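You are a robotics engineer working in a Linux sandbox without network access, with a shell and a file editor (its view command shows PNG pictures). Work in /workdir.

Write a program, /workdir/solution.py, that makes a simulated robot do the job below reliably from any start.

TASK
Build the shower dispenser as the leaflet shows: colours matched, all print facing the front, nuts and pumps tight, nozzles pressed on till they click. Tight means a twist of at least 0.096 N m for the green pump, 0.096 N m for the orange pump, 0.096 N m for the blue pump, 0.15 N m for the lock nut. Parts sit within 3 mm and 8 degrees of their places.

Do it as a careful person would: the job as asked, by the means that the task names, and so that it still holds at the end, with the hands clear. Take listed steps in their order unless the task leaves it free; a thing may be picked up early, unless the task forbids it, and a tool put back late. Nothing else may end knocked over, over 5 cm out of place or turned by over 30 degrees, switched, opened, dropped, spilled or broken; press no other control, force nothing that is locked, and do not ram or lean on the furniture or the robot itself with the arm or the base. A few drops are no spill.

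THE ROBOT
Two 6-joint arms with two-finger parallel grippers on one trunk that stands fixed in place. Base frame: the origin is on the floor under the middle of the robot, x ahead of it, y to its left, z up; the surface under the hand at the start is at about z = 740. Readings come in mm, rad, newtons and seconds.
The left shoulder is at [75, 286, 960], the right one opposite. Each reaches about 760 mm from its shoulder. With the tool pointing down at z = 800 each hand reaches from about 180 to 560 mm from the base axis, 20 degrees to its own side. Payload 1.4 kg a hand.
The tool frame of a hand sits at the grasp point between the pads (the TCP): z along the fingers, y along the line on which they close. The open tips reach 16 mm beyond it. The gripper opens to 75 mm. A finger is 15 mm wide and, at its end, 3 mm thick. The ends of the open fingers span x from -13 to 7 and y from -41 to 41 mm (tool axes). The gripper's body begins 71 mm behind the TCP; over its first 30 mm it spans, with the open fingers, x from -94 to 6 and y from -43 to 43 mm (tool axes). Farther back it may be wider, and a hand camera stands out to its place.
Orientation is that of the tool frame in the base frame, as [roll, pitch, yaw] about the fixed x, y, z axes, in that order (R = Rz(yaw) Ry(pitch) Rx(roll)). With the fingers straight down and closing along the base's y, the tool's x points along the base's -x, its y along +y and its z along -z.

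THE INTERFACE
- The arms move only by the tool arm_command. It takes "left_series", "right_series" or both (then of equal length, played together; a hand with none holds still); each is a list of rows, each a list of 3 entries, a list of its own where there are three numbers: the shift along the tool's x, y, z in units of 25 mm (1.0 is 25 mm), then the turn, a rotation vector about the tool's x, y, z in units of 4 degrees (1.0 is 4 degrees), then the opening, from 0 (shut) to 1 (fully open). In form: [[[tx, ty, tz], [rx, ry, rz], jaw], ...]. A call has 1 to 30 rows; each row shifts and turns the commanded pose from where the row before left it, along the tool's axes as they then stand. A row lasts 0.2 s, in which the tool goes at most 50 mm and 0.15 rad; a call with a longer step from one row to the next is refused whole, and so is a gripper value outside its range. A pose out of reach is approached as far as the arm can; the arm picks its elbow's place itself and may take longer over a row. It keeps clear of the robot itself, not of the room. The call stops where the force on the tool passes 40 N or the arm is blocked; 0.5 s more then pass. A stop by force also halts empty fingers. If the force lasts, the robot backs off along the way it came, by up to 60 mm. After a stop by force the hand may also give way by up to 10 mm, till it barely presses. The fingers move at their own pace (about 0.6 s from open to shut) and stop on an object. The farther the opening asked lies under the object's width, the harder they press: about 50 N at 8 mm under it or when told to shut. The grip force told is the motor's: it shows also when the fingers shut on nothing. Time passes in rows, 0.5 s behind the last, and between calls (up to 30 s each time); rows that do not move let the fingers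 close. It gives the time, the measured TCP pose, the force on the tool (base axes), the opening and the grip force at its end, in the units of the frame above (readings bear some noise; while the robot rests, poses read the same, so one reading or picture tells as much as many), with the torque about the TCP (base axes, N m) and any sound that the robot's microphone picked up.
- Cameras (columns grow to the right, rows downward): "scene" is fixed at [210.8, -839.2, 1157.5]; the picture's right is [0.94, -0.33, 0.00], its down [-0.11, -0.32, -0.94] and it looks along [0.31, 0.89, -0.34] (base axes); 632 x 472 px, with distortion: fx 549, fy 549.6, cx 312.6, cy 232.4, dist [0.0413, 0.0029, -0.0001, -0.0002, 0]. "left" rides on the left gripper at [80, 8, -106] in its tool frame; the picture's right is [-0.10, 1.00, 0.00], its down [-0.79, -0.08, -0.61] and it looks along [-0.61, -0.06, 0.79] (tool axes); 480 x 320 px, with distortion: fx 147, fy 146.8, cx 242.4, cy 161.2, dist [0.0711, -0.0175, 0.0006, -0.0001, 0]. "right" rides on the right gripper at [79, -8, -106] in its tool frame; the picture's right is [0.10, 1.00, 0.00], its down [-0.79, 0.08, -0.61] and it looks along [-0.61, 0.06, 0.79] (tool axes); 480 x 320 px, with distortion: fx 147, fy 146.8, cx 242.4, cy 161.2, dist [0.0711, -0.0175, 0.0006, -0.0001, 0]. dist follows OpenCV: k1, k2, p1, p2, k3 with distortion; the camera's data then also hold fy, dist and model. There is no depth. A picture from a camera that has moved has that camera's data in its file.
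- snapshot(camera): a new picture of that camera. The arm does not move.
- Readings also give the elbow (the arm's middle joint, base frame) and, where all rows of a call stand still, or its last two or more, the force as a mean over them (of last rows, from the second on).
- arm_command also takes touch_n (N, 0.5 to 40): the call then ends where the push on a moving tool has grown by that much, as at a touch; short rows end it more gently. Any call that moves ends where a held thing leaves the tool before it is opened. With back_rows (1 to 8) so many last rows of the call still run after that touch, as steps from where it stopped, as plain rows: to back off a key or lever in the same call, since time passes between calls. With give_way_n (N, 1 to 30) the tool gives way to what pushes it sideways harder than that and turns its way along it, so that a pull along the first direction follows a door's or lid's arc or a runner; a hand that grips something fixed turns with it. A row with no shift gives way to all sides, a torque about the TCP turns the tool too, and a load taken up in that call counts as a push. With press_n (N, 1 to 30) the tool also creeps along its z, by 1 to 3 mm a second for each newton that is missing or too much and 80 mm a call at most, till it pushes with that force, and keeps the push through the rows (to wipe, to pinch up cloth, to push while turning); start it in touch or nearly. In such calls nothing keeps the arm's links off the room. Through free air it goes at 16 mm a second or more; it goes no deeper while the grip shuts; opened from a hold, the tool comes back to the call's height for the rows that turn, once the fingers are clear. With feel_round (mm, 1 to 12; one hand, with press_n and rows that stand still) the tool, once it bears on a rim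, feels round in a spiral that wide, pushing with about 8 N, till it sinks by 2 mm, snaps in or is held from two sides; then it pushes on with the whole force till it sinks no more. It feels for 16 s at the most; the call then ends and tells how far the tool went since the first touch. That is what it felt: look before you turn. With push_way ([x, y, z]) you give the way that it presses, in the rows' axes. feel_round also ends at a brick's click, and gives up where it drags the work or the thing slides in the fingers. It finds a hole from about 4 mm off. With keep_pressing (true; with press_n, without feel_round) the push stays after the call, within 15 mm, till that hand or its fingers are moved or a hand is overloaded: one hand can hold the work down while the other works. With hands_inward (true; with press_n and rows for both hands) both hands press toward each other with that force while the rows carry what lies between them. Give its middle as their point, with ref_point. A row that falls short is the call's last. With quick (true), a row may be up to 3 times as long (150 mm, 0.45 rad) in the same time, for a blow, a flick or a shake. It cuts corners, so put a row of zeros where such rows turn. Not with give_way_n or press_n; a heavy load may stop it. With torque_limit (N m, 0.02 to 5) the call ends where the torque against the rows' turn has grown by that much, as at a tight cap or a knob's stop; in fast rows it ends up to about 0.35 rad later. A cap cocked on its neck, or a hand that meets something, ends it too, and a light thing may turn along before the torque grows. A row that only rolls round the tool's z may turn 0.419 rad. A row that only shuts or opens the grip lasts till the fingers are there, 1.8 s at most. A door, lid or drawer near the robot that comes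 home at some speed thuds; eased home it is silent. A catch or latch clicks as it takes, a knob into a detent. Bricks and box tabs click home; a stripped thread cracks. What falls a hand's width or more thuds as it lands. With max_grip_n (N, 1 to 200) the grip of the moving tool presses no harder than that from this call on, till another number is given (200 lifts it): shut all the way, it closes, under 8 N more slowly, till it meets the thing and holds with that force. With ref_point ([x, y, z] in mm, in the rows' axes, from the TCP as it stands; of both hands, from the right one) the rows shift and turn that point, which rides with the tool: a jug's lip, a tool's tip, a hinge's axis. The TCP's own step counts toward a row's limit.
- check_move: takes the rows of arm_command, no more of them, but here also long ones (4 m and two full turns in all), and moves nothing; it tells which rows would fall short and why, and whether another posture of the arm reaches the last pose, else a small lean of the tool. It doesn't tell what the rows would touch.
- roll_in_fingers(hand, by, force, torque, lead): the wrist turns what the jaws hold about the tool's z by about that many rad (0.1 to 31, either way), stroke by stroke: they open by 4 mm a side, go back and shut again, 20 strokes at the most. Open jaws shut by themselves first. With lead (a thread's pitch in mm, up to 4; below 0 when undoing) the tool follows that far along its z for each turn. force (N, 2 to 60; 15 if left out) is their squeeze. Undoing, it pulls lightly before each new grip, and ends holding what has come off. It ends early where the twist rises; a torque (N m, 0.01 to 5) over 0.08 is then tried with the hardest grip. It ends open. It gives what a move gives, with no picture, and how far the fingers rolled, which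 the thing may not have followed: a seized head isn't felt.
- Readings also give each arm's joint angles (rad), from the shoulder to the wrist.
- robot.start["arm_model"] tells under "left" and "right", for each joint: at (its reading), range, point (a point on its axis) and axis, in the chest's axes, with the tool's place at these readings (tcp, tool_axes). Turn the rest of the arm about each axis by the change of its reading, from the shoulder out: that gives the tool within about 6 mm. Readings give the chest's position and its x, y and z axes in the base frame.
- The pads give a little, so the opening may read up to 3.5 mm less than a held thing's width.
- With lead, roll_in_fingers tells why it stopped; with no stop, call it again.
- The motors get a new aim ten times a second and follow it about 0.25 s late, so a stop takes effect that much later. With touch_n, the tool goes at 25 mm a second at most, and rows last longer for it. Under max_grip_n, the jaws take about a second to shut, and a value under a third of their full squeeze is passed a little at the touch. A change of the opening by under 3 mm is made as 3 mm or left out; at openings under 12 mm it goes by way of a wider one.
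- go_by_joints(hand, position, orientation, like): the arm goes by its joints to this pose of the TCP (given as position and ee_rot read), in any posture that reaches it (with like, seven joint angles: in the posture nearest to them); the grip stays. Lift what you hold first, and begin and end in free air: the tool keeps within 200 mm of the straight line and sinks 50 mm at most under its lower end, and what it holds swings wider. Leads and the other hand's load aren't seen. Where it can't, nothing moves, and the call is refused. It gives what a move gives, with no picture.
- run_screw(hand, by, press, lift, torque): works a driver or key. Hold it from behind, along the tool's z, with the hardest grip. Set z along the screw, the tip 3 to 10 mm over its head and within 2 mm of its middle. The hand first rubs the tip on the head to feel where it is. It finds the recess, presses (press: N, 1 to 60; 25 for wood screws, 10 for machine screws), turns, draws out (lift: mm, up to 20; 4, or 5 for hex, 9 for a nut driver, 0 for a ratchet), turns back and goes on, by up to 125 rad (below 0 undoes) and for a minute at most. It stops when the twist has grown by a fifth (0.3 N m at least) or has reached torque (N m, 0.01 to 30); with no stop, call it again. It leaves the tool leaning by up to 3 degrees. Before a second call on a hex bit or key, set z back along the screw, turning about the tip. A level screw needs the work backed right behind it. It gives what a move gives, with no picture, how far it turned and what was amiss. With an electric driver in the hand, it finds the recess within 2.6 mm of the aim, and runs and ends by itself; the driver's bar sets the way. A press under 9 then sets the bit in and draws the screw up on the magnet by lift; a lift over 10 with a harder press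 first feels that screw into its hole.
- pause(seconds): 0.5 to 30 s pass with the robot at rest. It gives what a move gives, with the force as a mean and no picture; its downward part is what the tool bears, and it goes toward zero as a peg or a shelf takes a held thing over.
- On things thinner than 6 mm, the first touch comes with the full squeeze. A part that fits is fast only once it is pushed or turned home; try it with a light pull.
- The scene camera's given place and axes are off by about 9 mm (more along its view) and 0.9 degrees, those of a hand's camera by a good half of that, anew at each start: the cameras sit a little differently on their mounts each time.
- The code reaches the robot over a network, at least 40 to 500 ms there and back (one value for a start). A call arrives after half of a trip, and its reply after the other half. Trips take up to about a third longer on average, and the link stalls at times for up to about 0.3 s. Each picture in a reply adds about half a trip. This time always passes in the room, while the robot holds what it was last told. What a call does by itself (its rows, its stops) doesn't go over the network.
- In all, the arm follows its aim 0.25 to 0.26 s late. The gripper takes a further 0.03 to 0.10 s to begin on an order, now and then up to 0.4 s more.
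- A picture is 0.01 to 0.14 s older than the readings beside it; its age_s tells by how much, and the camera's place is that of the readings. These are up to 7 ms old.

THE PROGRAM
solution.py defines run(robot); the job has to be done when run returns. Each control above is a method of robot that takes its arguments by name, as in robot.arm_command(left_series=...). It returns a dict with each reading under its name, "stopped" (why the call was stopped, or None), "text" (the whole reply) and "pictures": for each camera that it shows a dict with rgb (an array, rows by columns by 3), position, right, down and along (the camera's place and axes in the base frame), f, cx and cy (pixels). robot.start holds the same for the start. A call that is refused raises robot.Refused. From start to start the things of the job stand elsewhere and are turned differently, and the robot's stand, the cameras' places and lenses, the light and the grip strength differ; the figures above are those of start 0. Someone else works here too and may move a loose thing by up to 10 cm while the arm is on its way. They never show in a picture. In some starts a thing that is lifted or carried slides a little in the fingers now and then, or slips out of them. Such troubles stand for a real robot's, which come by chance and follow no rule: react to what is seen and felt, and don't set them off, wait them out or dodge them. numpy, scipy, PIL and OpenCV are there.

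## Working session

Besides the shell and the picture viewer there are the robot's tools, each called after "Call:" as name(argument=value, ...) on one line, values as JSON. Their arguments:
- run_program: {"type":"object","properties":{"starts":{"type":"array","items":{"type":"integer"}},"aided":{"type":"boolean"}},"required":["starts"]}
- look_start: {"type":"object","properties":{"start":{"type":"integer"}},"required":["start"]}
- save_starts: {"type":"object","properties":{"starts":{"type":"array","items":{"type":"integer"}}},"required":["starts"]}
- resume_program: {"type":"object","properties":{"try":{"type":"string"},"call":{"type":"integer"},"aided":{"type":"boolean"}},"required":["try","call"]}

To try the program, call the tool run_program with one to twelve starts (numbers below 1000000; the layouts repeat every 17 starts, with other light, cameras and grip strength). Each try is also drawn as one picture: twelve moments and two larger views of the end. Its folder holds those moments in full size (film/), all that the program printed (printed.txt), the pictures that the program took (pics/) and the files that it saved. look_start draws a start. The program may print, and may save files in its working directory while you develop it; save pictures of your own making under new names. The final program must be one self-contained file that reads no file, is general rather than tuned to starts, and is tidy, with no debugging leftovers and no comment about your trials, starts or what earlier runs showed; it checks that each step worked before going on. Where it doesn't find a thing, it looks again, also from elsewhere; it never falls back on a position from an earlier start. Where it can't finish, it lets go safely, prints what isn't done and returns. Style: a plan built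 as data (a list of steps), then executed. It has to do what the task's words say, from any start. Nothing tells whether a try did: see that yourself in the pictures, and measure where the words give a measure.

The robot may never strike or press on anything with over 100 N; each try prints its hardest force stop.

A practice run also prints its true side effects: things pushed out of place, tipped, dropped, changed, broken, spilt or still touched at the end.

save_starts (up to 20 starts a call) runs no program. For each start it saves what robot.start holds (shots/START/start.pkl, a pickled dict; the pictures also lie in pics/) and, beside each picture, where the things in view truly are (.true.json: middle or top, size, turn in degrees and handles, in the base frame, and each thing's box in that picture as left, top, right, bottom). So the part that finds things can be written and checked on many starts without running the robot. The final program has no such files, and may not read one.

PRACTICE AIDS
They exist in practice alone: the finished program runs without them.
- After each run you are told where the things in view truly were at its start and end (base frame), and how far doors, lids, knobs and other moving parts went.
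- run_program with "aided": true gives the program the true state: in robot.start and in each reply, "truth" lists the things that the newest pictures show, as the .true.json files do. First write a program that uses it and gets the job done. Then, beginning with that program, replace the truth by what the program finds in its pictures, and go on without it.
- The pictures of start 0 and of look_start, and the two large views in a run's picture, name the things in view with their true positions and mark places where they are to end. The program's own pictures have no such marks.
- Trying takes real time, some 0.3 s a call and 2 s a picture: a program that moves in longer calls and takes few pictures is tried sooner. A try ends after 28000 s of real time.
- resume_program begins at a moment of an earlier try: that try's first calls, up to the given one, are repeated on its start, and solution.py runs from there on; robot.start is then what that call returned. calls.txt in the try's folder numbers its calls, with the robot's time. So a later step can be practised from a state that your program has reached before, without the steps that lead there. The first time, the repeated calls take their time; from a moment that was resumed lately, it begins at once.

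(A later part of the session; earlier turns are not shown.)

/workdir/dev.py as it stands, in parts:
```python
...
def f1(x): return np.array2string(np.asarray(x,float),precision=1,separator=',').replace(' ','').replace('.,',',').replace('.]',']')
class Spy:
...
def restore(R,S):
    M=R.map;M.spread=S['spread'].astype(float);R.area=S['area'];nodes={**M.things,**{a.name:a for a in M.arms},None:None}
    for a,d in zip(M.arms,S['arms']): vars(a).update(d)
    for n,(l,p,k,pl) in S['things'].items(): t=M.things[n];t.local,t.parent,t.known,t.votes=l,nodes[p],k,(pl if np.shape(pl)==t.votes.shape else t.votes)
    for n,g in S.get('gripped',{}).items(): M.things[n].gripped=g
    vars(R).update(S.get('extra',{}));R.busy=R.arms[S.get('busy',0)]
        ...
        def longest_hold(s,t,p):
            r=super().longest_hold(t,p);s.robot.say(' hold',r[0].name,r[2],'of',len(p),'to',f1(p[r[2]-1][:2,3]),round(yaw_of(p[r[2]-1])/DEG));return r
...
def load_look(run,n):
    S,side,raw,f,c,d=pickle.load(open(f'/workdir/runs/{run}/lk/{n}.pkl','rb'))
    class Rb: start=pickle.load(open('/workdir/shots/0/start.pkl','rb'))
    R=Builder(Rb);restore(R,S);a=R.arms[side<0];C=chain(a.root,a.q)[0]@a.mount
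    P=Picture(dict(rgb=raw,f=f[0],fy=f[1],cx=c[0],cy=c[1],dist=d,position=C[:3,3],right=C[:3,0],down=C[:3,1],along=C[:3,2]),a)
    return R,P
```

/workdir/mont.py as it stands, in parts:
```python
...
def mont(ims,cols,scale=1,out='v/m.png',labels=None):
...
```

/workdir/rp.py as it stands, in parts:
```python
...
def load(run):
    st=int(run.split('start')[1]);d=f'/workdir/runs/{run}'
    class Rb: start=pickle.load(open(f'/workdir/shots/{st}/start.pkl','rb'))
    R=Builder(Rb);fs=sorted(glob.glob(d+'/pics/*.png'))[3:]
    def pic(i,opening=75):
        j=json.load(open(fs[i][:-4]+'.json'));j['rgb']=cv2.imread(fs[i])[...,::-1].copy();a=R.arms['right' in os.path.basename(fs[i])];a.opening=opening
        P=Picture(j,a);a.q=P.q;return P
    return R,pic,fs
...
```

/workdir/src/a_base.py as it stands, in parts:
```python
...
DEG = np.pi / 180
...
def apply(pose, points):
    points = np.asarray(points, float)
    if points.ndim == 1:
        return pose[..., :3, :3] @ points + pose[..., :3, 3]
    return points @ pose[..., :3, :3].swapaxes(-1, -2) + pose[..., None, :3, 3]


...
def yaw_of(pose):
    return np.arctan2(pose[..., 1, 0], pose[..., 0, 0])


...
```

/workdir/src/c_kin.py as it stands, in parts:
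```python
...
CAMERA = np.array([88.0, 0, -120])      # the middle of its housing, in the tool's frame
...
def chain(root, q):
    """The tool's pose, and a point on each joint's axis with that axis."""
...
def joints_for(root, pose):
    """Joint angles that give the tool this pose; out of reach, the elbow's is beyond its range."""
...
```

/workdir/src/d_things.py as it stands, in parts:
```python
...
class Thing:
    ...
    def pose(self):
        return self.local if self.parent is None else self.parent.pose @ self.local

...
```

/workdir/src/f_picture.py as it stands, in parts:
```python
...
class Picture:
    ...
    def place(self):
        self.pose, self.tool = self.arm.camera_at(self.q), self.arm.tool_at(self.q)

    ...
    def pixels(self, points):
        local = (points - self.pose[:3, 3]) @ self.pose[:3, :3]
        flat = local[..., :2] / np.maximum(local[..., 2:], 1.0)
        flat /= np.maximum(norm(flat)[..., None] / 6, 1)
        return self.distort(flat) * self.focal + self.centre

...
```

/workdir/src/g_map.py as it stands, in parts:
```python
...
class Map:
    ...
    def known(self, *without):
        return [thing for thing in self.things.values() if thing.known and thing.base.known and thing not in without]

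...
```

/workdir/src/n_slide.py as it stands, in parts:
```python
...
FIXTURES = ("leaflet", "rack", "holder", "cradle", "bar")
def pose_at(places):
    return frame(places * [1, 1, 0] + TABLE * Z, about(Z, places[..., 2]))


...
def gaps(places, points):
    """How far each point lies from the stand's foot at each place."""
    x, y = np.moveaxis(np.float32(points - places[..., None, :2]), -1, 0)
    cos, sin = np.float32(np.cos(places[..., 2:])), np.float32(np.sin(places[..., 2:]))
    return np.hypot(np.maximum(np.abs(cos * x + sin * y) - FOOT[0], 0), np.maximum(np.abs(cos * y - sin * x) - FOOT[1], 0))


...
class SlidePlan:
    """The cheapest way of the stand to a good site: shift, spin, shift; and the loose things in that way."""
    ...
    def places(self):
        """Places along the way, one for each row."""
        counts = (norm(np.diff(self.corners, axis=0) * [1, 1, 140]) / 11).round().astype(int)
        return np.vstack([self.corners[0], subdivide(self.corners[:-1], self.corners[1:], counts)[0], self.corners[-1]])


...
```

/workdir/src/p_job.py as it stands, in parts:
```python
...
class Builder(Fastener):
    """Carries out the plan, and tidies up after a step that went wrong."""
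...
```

View /workdir/runs/037_start1118/film.png

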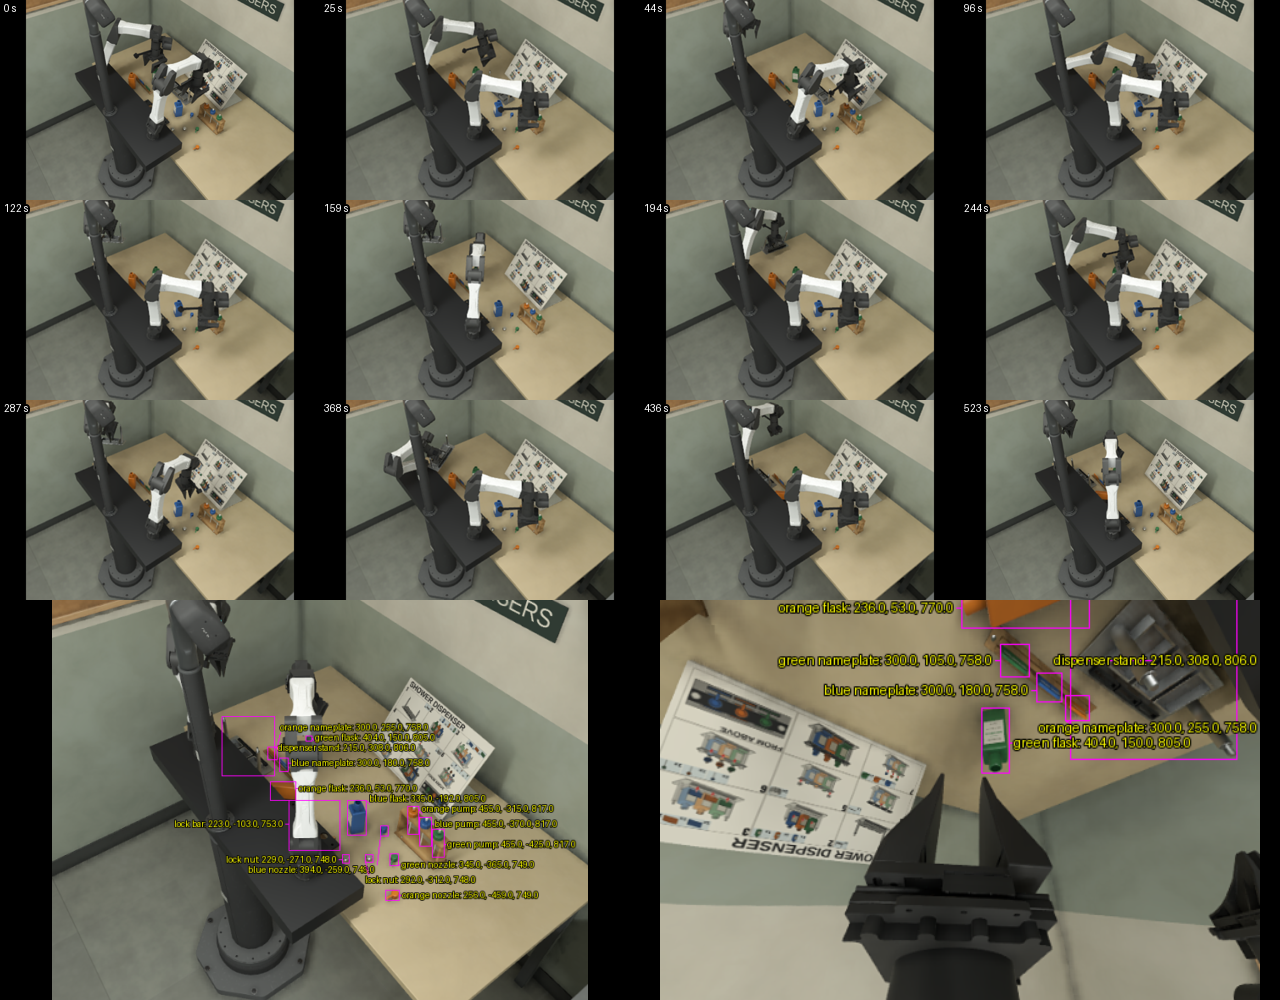

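```bash
cd /workdir && cat runs/037_start1118/printed.txt; cat src/c_kin.py; grep -n -i "slide\|hold\|slid\|!!\|TROUBLE" runs/036_start1101/log.txt | head -30; python3 - <<'E'
import json
for s in (1115,1118):
    for x in json.load(open(f'/workdir/shots/{s}/pics/000_scene.true.json'))['things']: print(s,{k:x[k] for k in x if k in('name','centre','yaw')})
E
```

```text
stand, attempt 1: the arm was stopped: stopped in row 18 (left hand): the arm was blocked; the commanded pose is now the measured one
stand, attempt 2: the stand was not found
stand, attempt 3: the arm was stopped: stopped in row 6 (left hand): the held thing left the tool; the commanded pose is now the measured one
stand, attempt 4: there is no room to slide the stand to a good site
stand, attempt 5: there is no room to slide the stand to a good site
stand, attempt 6: there is no room to slide the stand to a good site
stand, attempt 7: there is no room to slide the stand to a good site
stand, attempt 8: there is no room to slide the stand to a good site
stand, attempt 9: there is no room to slide the stand to a good site
stand, attempt 10: there is no room to slide the stand to a good site
Not done: stand, green flask, orange flask, blue flask, green nameplate, orange nameplate, blue nameplate, bar, first nut, second nut, green pump, orange pump, blue pump, green nozzle, orange nozzle, blue nozzle


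# ---------------------------------------------------------------- kinematics
# Joint angles here are yaw, three pitches, the wrist's bend and its roll, alike for both arms.

SHOULDER, UPPER_ARM, FOREARM, WRIST = 20.0, 264.0, np.array([245.0, 0, 60.0]), 74.0
TCP = np.array([44.0, 0, 166.3])        # from the wrist, in the tool's axes
CAMERA = np.array([88.0, 0, -120])      # the middle of its housing, in the tool's frame
DOWN = np.diag([-1.0, 1, -1])
LOWEST = np.array([-2.4, -1.53, -1.15, -3.1, -1.53, -2.05])
HIGHEST = np.array([2.4, 2.05, 1.48, -0.04, 1.53, 2.05])
HOME = np.array([0.0, -0.12, 0.22, -0.35, 0, 0])
STIFFNESS = np.array([80.0, 80, 80, 10, 10, 10])     # N m for each rad
FRICTION = np.array([3, 9.5, 8, 5.5, 4.5, 5.5]) / 1000   # rad by which a joint trails its aim


def aimed(position, heading, pitch=0.0, roll=0.0):
    """A tool pose that leans towards a heading; the camera lies behind it, unless rolled. In degrees."""
    return frame(position) @ spun(Z, heading) @ spun(Y, -np.asarray(pitch)) @ spun(Z, roll) @ frame(rotation=DOWN)


def chain(root, q):
    """The tool's pose, and a point on each joint's axis with that axis."""
    yaw = about(Z, q[..., 0])
    upper, fore, wrist = (yaw @ about(Y, q[..., 1:k].sum(-1)) for k in (2, 3, 4))
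    bend = wrist @ about(X, q[..., 4])
    tool = bend @ about(Z, q[..., 5]) @ DOWN
    links = [root + 0 * yaw[..., 0], yaw[..., 0] * SHOULDER, upper[..., 2] * UPPER_ARM,
             fore @ FOREARM, wrist[..., 2] * -WRIST, 0 * yaw[..., 0]]
    points = np.cumsum(np.stack(links, -2), -2)
    axes = np.stack([yaw[..., 2], *[yaw[..., 1]] * 3, wrist[..., 0], bend[..., 2]], -2)
    return frame(points[..., 5, :] + tool @ TCP, tool), points, axes


def joints_for(root, pose):
    """Joint angles that give the tool this pose; out of reach, the elbow's is beyond its range."""
    x, y, z = np.moveaxis(apply(pose, -TCP) - root, -1, 0)
    yaw = np.arctan2(y, x)
    hand = about(Z, -yaw) @ pose[..., :3, :3] @ DOWN
    pitch = np.arctan2(hand[..., 0, 2], hand[..., 2, 2])
    bend = -np.arcsin(np.clip(hand[..., 1, 2], -1, 1))
    roll = np.arctan2(hand[..., 1, 0], hand[..., 1, 1])
    out, up = np.hypot(x, y) - SHOULDER + WRIST * np.sin(pitch), z + WRIST * np.cos(pitch)
    span = np.hypot(out, up)
    corner = (UPPER_ARM ** 2 + span ** 2 - FOREARM @ FOREARM) / (2 * UPPER_ARM * span)
    upper = np.arctan2(out, up) - np.arccos(np.clip(corner, -1, 1))
    fore = np.arctan2(out - UPPER_ARM * np.sin(upper), up - UPPER_ARM * np.cos(upper))
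    fore = (fore - np.arctan2(FOREARM[0], FOREARM[2]) + 2) % (2 * np.pi) - 2
    return np.stack([yaw, upper, fore - upper, pitch - fore, bend, roll], -1)


def leeway(q):
    """How far each joint angle stays inside its range."""
    return np.minimum(q - LOWEST, HIGHEST - q)


def weight_torques(root, q):
    """Roughly what the arm's own weight puts on each joint, in N m."""
    tool, points, axes = chain(root, q)
    middles = (points[..., 1:4, :] + points[..., 2:5, :]) / 2
    centres = [*np.moveaxis(middles, -2, 0), apply(tool, [-36, 0, -120])]
    torques = np.zeros(q.shape)
    for centre, newtons, joints in zip(centres, (13, 10, 4.5, 11), (2, 3, 4, 6)):
        moments = (np.cross(centre[..., None, :] - points, -Z * newtons / 1000) * axes).sum(-1)
        torques[..., :joints] += moments[..., :joints]
    return torques


def load_torques(root, q, wrench, point=None):
    """The joint torques with which the tool exerts a force (N) at a point, and a torque (N m)."""
    tool, points, axes = chain(root, q)
    point = tool[..., :3, 3] if point is None else point
    arms = (point[..., None, :] - points) / 1000
    return ((np.cross(arms, wrench[..., None, :3]) + wrench[..., None, 3:]) * axes).sum(-1)
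19:[33|57] slide [467.5,-44.3,89.8] -> [440,-42,-90]
20:[33|57]  hold left 38 of 45 to [440,-42] -61
25:[42|114] !! arm_command stopped in row 17 (left hand): the held thing left the tool; the commanded pose is now the measured one ['stopped in row 17 (left hand): the held thing left the tool; the commanded pose is now the measured one']
26:[42|114] TROUBLE stand the stand slipped out of the fingers ['attempt', 'slide_stand', 'slide_along', 'slide_along', 'drag_along', 'follow', 'send', 'call']
27:[42|114] == state 42 trouble
40:[58|148] slide [437.5,-10.7,-16.2] -> [440,-42,-90]
41:[58|148]  hold right 21 of 21 to [440,-42] -90
49:[67|178]  slid est [448.5,-14.8] -17 true
50:[67|178] == state 67 slid
51:[67|178] slide [448.5,-14.8,-16.5] -> [440,-42,-90]
52:[67|178]  hold right 21 of 21 to [440,-42] -90
59:[78|204]  slid est [461.9,-35.7] -89 true
60:[78|204] == state 78 slid
531:[577|1369] TROUBLE green nozzle the green nozzle did not click ['attempt', 'click_on']
532:[577|1369] == state 577 trouble
549:[604|1429] !! arm_command None ['heard: snap']
584:[647|1510] !! arm_command None ['heard: snap']
592:[655|1522] !! arm_command stopped in row 5 (right hand): the force on the tool passed its limit at 40 N (the readings are from after the stop); the commanded pose is now the measured one ['stopped in row 5 (right hand): the force on the tool passed its limit at 40 N (the readings are from after the stop); the commanded pose is now the measured one']
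593:[655|1522] TROUBLE blue nozzle the arm was stopped: stopped in row 5 (right hand): the force on the tool passed its limit at 40 N (the readings are from after the stop); the commanded pose is now the measured one ['attempt', 'click_on', 'bring', 'fetch', 'take', 'take', 'close_on', 'come_down', 'settle', 'ease', 'ease', 'follow', 'send', 'call']
594:[655|1522] == state 655 trouble
620:[684|1587] !! go_by_joints None ['heard: snap']
1115 {'name': 'dispenser stand', 'centre': [554.0, -16.0, 806.0], 'yaw': -126.0}
1115 {'name': 'green flask', 'centre': [483.0, 263.0, 805.0], 'yaw': -114.0}
1115 {'name': 'green nameplate', 'centre': [400.0, 155.0, 758.0], 'yaw': -90.0}
1115 {'name': 'orange flask', 'centre': [527.0, 372.0, 805.0], 'yaw': -82.0}
1115 {'name': 'orange nameplate', 'centre': [400.0, 305.0, 758.0], 'yaw': -90.0}
1115 {'name': 'blue flask', 'centre': [494.0, 169.0, 805.0], 'yaw': 179.0}
1115 {'name': 'blue nameplate', 'centre': [400.0, 230.0, 758.0], 'yaw': -90.0}
1115 {'name': 'lock bar', 'centre': [325.0, -50.0, 753.0], 'yaw': -90.0}
1115 {'name': 'green pump', 'centre': [555.0, -375.0, 817.0], 'yaw': -90.0}
1115 {'name': 'green nozzle', 'centre': [384.0, -342.0, 749.0], 'yaw': -66.0}
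1115 {'name': 'orange pump', 'centre': [555.0, -265.0, 817.0], 'yaw': -90.0}
1115 {'name': 'orange nozzle', 'centre': [467.0, -313.0, 749.0], 'yaw': 128.0}
1115 {'name': 'blue pump', 'centre': [555.0, -320.0, 817.0], 'yaw': -90.0}
1115 {'name': 'blue nozzle', 'centre': [458.0, -204.0, 749.0], 'yaw': -88.0}
1115 {'name': 'lock nut', 'centre': [511.0, -172.0, 748.0], 'yaw': -95.0}
1115 {'name': 'lock nut', 'centre': [368.0, -238.0, 748.0], 'yaw': -97.0}
1118 {'name': 'dispenser stand', 'centre': [469.0, -44.0, 806.0], 'yaw': 90.0}
1118 {'name': 'green flask', 'centre': [404.0, 150.0, 805.0], 'yaw': -48.0}
1118 {'name': 'green nameplate', 'centre': [300.0, 105.0, 758.0], 'yaw': -90.0}
1118 {'name': 'orange flask', 'centre': [232.0, 195.0, 805.0], 'yaw': 136.0}
1118 {'name': 'orange nameplate', 'centre': [300.0, 255.0, 758.0], 'yaw': -90.0}
1118 {'name': 'blue flask', 'centre': [335.0, -192.0, 805.0], 'yaw': -111.0}
1118 {'name': 'blue nameplate', 'centre': [300.0, 180.0, 758.0], 'yaw': -90.0}
1118 {'name': 'lock bar', 'centre': [225.0, -100.0, 753.0], 'yaw': -90.0}
1118 {'name': 'green pump', 'centre': [455.0, -425.0, 817.0], 'yaw': -90.0}
1118 {'name': 'green nozzle', 'centre': [345.0, -365.0, 749.0], 'yaw': -62.0}
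1118 {'name': 'orange pump', 'centre': [455.0, -315.0, 817.0], 'yaw': -90.0}
1118 {'name': 'orange nozzle', 'centre': [256.0, -459.0, 749.0], 'yaw': -94.0}
1118 {'name': 'blue pump', 'centre': [455.0, -370.0, 817.0], 'yaw': -90.0}
1118 {'name': 'blue nozzle', 'centre': [394.0, -259.0, 749.0], 'yaw': -57.0}
1118 {'name': 'lock nut', 'centre': [292.0, -312.0, 748.0], 'yaw': 132.0}
1118 {'name': 'lock nut', 'centre': [229.0, -271.0, 748.0], 'yaw': -122.0}
```

Call:
save_starts(starts=[1105,1106,1107,1108,1109,1112,1113,1116,1119,1120])

```text
shots/1105: start.pkl, pics/000_scene.true.json, pics/000_right.true.json, pics/000_left.true.json
shots/1106: start.pkl, pics/000_scene.true.json, pics/000_right.true.json, pics/000_left.true.json
shots/1107: start.pkl, pics/000_scene.true.json, pics/000_right.true.json, pics/000_left.true.json
shots/1108: start.pkl, pics/000_scene.true.json, pics/000_right.true.json, pics/000_left.true.json
shots/1109: start.pkl, pics/000_scene.true.json, pics/000_right.true.json, pics/000_left.true.json
shots/1112: start.pkl, pics/000_scene.true.json, pics/000_right.true.json, pics/000_left.true.json
shots/1113: start.pkl, pics/000_scene.true.json, pics/000_right.true.json, pics/000_left.true.json
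shots/1116: start.pkl, pics/000_scene.true.json, pics/000_right.true.json, pics/000_left.true.json
shots/1119: start.pkl, pics/000_scene.true.json, pics/000_right.true.json, pics/000_left.true.json
shots/1120: start.pkl, pics/000_scene.true.json, pics/000_right.true.json, pics/000_left.true.json
```

```bash
cd /workdir && sed -n 17,40p runs/036_start1101/log.txt | cut -c1-220; sed -n 33,44p runs/036_start1101/calls.txt; ls runs/036_start1101/st | sort -n | head -5; cat > sl2.py <<'E'
from dev import *
class Rb: start=pickle.load(open('/workdir/shots/1118/start.pkl','rb'))
R=Builder(Rb);restore(R,pickle.load(open('runs/036_start1101/st/33.pkl','rb')))
stand=R.things['stand']
movable=[t for t in R.things.values() if t.name.endswith(("flask","nut","nozzle"))]
fixed=[t for t in R.map.known() if t.name in FIXTURES]
print({t.name:f1(t.pose[:3,3])+str(round(yaw_of(t.pose)/DEG)) for t in R.map.known()})
plan=SlidePlan(stand,fixed,movable);print(plan.corners*[1,1,1/DEG]);pl=plan.places()
arm,g,count=R.longest_hold(stand,pose_at(pl));print(arm.name,count,g.pose[:3,3],np.arccos(-g.pose[2,2])/DEG)
tools=pose_at(pl[:count])@g.pose;q=arm.joints_for(tools)
G=np.stack([gaps(pl,p).min(-1) for p in plan.prints],-1);names=[t.name for t in fixed+movable]
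for k in range(count):
    T,P,A=chain(arm.root,q[k]);print(k,f1(pl[k]*[1,1,1/DEG]),q[k],names[G[k].argmin()],f1(G[k].min()),'wrist',f1(P[3]),f1(P[4]),'cam',f1(apply(T,CAMERA)))
E
python3 sl2.py
```

```text
[33|57] == state 33 survey
[33|57] STEP stand
[33|57] slide [467.5,-44.3,89.8] -> [440,-42,-90]
[33|57]  hold left 38 of 45 to [440,-42] -61
[36|96]  look l stand:.88  bad
[38|101]  ease miss [-1.1,0.4,-1.1] [-0.1,-0.2,-0.1] lag [1.3,10.5,-25.7,19.2,-1.1,-0.1]
[39|102]  grip [0] -> 14.4 50.3
[40|104]  ease miss [1.3,-0.2,2.5] [0,-0.4,0] lag [1,-50.8,-46.3,-37.4,7.2,2.8]
[42|114] !! arm_command stopped in row 17 (left hand): the held thing left the tool; the commanded pose is now the measured one ['stopped in row 17 (left hand): the held thing left the tool; the commanded pose is now the
[42|114] TROUBLE stand the stand slipped out of the fingers ['attempt', 'slide_stand', 'slide_along', 'slide_along', 'drag_along', 'follow', 'send', 'call']
[42|114] == state 42 trouble
[42|114] STEP stand
[42|114]  rebase 50 2
[45|117]  grip [9] -> 9.9 0.2
[46|120] search stand [452.4,-52.2,842.9]
[46|120] == state 46 search
[48|123]  look l bad
[50|127]  look l bad
[52|131]  look l bad
[54|136]  look l bad
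[56|142]  look l bad stand
[58|148]  look l bad stand
[58|148]  found [437.5,-10.8,805.6] tilt 0 yaw 0 [0] 
[58|148] slide [437.5,-10.7,-16.2] -> [440,-42,-90]
33 56.9 s snapshot
34 89.9 s arm_command
35 96.1 s arm_command
36 96.3 s snapshot
37 98.1 s arm_command
38 100.6 s arm_command
39 101.8 s arm_command
40 104.4 s arm_command
41 109.1 s arm_command
42 113.7 s arm_command
43 114.6 s go_by_joints
44 115.6 s go_by_joints
33.pkl
42.pkl
46.pkl
61.pkl
67.pkl
{'stand': '[467.5,-44.3,739.7]90', 'bar': '[223.5,-101,749.8]90', 'first nut': '[227.9,-272.3,740]-85', 'second nut': '[290,-312,740]-153', 'rack': '[453.3,-370.7,740]-90', 'holder': '[297.7,180.3,740]-90', 'cradle': '[223.5,-101,739.8]90', 'leaflet': '[601.1,-126.2,740]-95', 'green flask': '[402.8,149.9,740.1]-48', 'green nameplate': '[298.1,105.3,744]-90', 'green pump': '[453.5,-426.4,750]-141', 'green nozzle': '[353.5,-360.4,740]-63', 'orange flask': '[229.7,195.6,740.2]136', 'orange nameplate': '[302.8,266.7,744]-90', 'orange pump': '[453.6,-315.8,750.1]47', 'orange nozzle': '[265.1,-460.4,740]-95', 'blue flask': '[333.2,-193.4,740.2]-110', 'blue nameplate': '[297.7,180.3,744]-90', 'blue pump': '[453.3,-370.9,750.1]134', 'blue nozzle': '[402.1,-253.5,740]-57'}
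[[467.46 -44.31  89.82]
 [440.   -42.    89.82]
 [440.   -42.   -90.  ]
 [440.   -42.   -90.  ]]
left 38 [-31.    12.02  27.43] 20.00000000000001
0 [467.5,-44.3,89.8] [-0.8   1.15 -0.71 -0.76  0.26  0.79] green flask 48.6 wrist [413.4,-64.8,1018.2] [429.8,-81.7,948.1] cam [327.2,-88.7,853.3]
1 [462.9,-43.9,89.8] [-0.81  1.13 -0.67 -0.78  0.26  0.79] green flask 46.5 wrist [409,-64.4,1018.2] [425.2,-81.4,948] cam [322.6,-88.4,853.3]
2 [453.7,-43.2,89.8] [-0.82  1.09 -0.59 -0.82  0.26  0.8 ] green flask 43.4 wrist [400.2,-63.7,1018.1] [416.1,-80.7,947.9] cam [313.3,-87.8,853.3]
3 [444.6,-42.4,89.8] [-0.83  1.06 -0.53 -0.85  0.26  0.82] green flask 41.8 wrist [391.3,-63,1018.1] [406.9,-80.1,947.8] cam [304,-87.2,853.2]
4 [440,-42,87.6] [-0.84  1.03 -0.48 -0.88  0.26  0.78] blue flask 36.4 wrist [385.3,-61.1,1017.9] [401.1,-78.6,947.8] cam [298.2,-81.6,853]
5 [440,-42,83.1] [-0.84  1.01 -0.43 -0.92  0.24  0.71] blue flask 32. wrist [382.2,-57.8,1017.5] [398.8,-76.3,947.8] cam [296.4,-70.8,852.7]
6 [440,-42,78.6] [-0.84  0.99 -0.39 -0.96  0.22  0.63] blue flask 31.1 wrist [379.3,-54.4,1017.1] [396.8,-73.8,947.8] cam [295.5,-59.9,852.3]
7 [440,-42,74.1] [-0.84  0.97 -0.36 -0.99  0.19  0.55] blue flask 33. wrist [376.8,-51,1016.7] [394.9,-71.1,947.8] cam [295.5,-49,852]
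8 [440,-42,69.6] [-0.84  0.96 -0.33 -1.02  0.17  0.47] blue flask 36. wrist [374.5,-47.5,1016.3] [393.3,-68.3,947.8] cam [296.3,-38.1,851.7]
9 [440,-42,65.1] [-0.83  0.94 -0.29 -1.05  0.14  0.4 ] blue flask 38.1 wrist [372.5,-44,1015.9] [391.9,-65.4,947.8] cam [297.9,-27.3,851.4]
10 [440,-42,60.6] [-0.83  0.93 -0.27 -1.07  0.12  0.32] blue flask 38.8 wrist [370.8,-40.6,1015.6] [390.7,-62.4,947.8] cam [300.4,-16.6,851.2]
11 [440,-42,56.1] [-0.83  0.91 -0.24 -1.09  0.09  0.24] blue flask 38.5 wrist [369.5,-37.2,1015.4] [389.8,-59.2,947.7] cam [303.8,-6.1,851]
12 [440,-42,51.6] [-0.82  0.9  -0.22 -1.11  0.06  0.17] blue flask 37.2 wrist [368.5,-33.8,1015.2] [389.1,-56,947.7] cam [307.9,4.1,850.9]
13 [440,-42,47.1] [-0.82  0.89 -0.2  -1.12  0.04  0.09] blue flask 35. wrist [367.9,-30.5,1015] [388.7,-52.8,947.6] cam [312.8,13.9,850.9]
14 [440,-42,42.6] [-0.82  0.88 -0.18 -1.13  0.01  0.01] blue flask 31.9 wrist [367.6,-27.3,1014.9] [388.5,-49.5,947.6] cam [318.5,23.4,850.8]
15 [440,-42,38.1] [-0.81  0.87 -0.16 -1.14 -0.02 -0.07] blue flask 31.2 wrist [367.6,-24.2,1014.9] [388.6,-46.3,947.5] cam [324.9,32.3,850.9]
16 [440,-42,33.6] [-0.81  0.87 -0.15 -1.14 -0.05 -0.15] blue flask 33.1 wrist [368,-21.2,1014.9] [388.9,-43,947.4] cam [332,40.8,850.9]
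17 [440,-42,29.1] [-0.8   0.86 -0.14 -1.14 -0.08 -0.23] blue flask 36.2 wrist [368.7,-18.4,1015] [389.5,-39.8,947.3] cam [339.8,48.7,851.1]
18 [440,-42,24.6] [-0.79  0.86 -0.13 -1.13 -0.11 -0.31] blue flask 40.1 wrist [369.9,-15.7,1015.2] [390.4,-36.6,947.2] cam [348.1,56,851.3]
19 [440,-42,20.1] [-0.79  0.85 -0.13 -1.12 -0.13 -0.39] leaflet 41.2 wrist [371.3,-13.3,1015.4] [391.5,-33.5,947.1] cam [357,62.6,851.5]
20 [440,-42,15.6] [-0.78  0.85 -0.12 -1.11 -0.16 -0.47] leaflet 40.9 wrist [373.2,-11,1015.6] [392.8,-30.5,947] cam [366.4,68.5,851.8]
21 [440,-42,11.1] [-0.78  0.85 -0.13 -1.1  -0.18 -0.55] leaflet 40.9 wrist [375.3,-9,1015.9] [394.4,-27.7,946.9] cam [376.2,73.6,852.1]
22 [440,-42,6.7] [-0.77  0.85 -0.13 -1.08 -0.21 -0.64] leaflet 41.8 wrist [377.9,-7.2,1016.2] [396.2,-24.9,946.7] cam [386.4,78,852.5]
23 [440,-42,2.2] [-0.76  0.86 -0.14 -1.05 -0.23 -0.72] leaflet 43.5 wrist [380.7,-5.6,1016.6] [398.1,-22.3,946.6] cam [396.8,81.6,852.9]
24 [440,-42,-2.3] [-0.75  0.86 -0.15 -1.02 -0.25 -0.81] leaflet 46.1 wrist [383.9,-4.3,1016.9] [400.3,-19.8,946.5] cam [407.6,84.3,853.3]
25 [440,-42,-6.8] [-0.75  0.87 -0.16 -0.99 -0.27 -0.89] leaflet 47.2 wrist [387.4,-3.3,1017.3] [402.7,-17.5,946.3] cam [418.4,86.2,853.8]
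26 [440,-42,-11.3] [-0.74  0.87 -0.18 -0.96 -0.29 -0.98] leaflet 44.3 wrist [391.1,-2.5,1017.6] [405.2,-15.4,946.2] cam [429.4,87.3,854.3]
27 [440,-42,-15.8] [-0.73  0.88 -0.19 -0.92 -0.3  -1.07] holder 42.2 wrist [395.2,-2,1018] [407.9,-13.5,946] cam [440.5,87.5,854.8]
28 [440,-42,-20.3] [-0.73  0.89 -0.22 -0.88 -0.31 -1.16] holder 41. wrist [399.4,-1.7,1018.3] [410.8,-11.8,945.9] cam [451.5,86.8,855.4]
29 [440,-42,-24.8] [-0.72  0.91 -0.24 -0.84 -0.32 -1.25] leaflet 40.8 wrist [403.9,-1.8,1018.6] [413.7,-10.4,945.7] cam [462.4,85.2,855.9]
30 [440,-42,-29.3] [-0.71  0.92 -0.27 -0.8  -0.33 -1.34] leaflet 41. wrist [408.5,-2,1018.8] [416.7,-9.1,945.6] cam [473.1,82.8,856.5]
31 [440,-42,-33.8] [-0.71  0.94 -0.3  -0.75 -0.34 -1.43] leaflet 41.9 wrist [413.3,-2.5,1018.9] [419.8,-8.1,945.4] cam [483.5,79.6,857]
32 [440,-42,-38.3] [-0.7   0.95 -0.33 -0.71 -0.34 -1.52] leaflet 43.6 wrist [418.2,-3.3,1019] [423,-7.4,945.3] cam [493.7,75.5,857.5]
33 [440,-42,-42.8] [-0.7   0.97 -0.37 -0.66 -0.34 -1.61] leaflet 46.2 wrist [423.1,-4.3,1019] [426.2,-6.9,945.2] cam [503.5,70.6,858.1]
34 [440,-42,-47.3] [-0.69  0.99 -0.41 -0.61 -0.34 -1.69] green flask 44.6 wrist [428.1,-5.5,1019] [429.5,-6.6,945] cam [512.9,65,858.6]
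35 [440,-42,-51.8] [-0.69  1.01 -0.45 -0.56 -0.33 -1.78] green flask 40.1 wrist [433,-6.9,1018.9] [432.7,-6.6,944.9] cam [521.8,58.7,859.1]
36 [440,-42,-56.3] [-0.68  1.04 -0.49 -0.51 -0.32 -1.87] green flask 38.2 wrist [437.9,-8.5,1018.8] [435.9,-6.9,944.8] cam [530.1,51.7,859.6]
37 [440,-42,-60.8] [-0.68  1.06 -0.54 -0.46 -0.31 -1.96] green flask 39.3 wrist [442.7,-10.3,1018.6] [439.1,-7.4,944.7] cam [537.8,44,860]
```

```bash
cd /workdir && cat > lf.py <<'E'
from dev import *
ims=[]
for n in (14,16,18,29,31,36):
    try: R,P=load_look('036_start1101',n)
    except Exception as e: print(n,e);continue
    S=pickle.load(open('runs/036_start1101/st/33.pkl','rb'));q=P.q;restore(R,S);P.place()
    im=cv2.resize(P.raw[...,::-1],None,fx=1.5,fy=1.5,interpolation=cv2.INTER_CUBIC)
    L=R.things['leaflet'].pose
    for a,b in (((-213,0,0),(213,0,0)),((-213,0,0),(-213,170,250)),((213,0,0),(213,170,250)),((-213,-40,0),(213,-40,0))):
        for u in P.pixels(apply(L,np.linspace(a,b,40))): cv2.circle(im,tuple((u*1.5+.25).round().astype(int)),1,(0,0,255) if a[1]==0 else (255,0,0),-1)
    ims.append(im)
mont(ims,2,1)
E
ls runs/036_start1101/lk | sort -n | head -32 | tr '\n' ' '; python3 lf.py
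```

```text
6.pkl 6.tru 8.pkl 8.tru 10.pkl 10.tru 12.pkl 12.tru 14.pkl 14.tru 16.pkl 16.tru 18.pkl 18.tru 21.pkl 21.tru 23.pkl 23.tru 25.pkl 25.tru 27.pkl 27.tru 29.pkl 29.tru 31.pkl 31.tru 33.pkl 33.tru 36.pkl 36.tru 48.pkl 48.tru 
```

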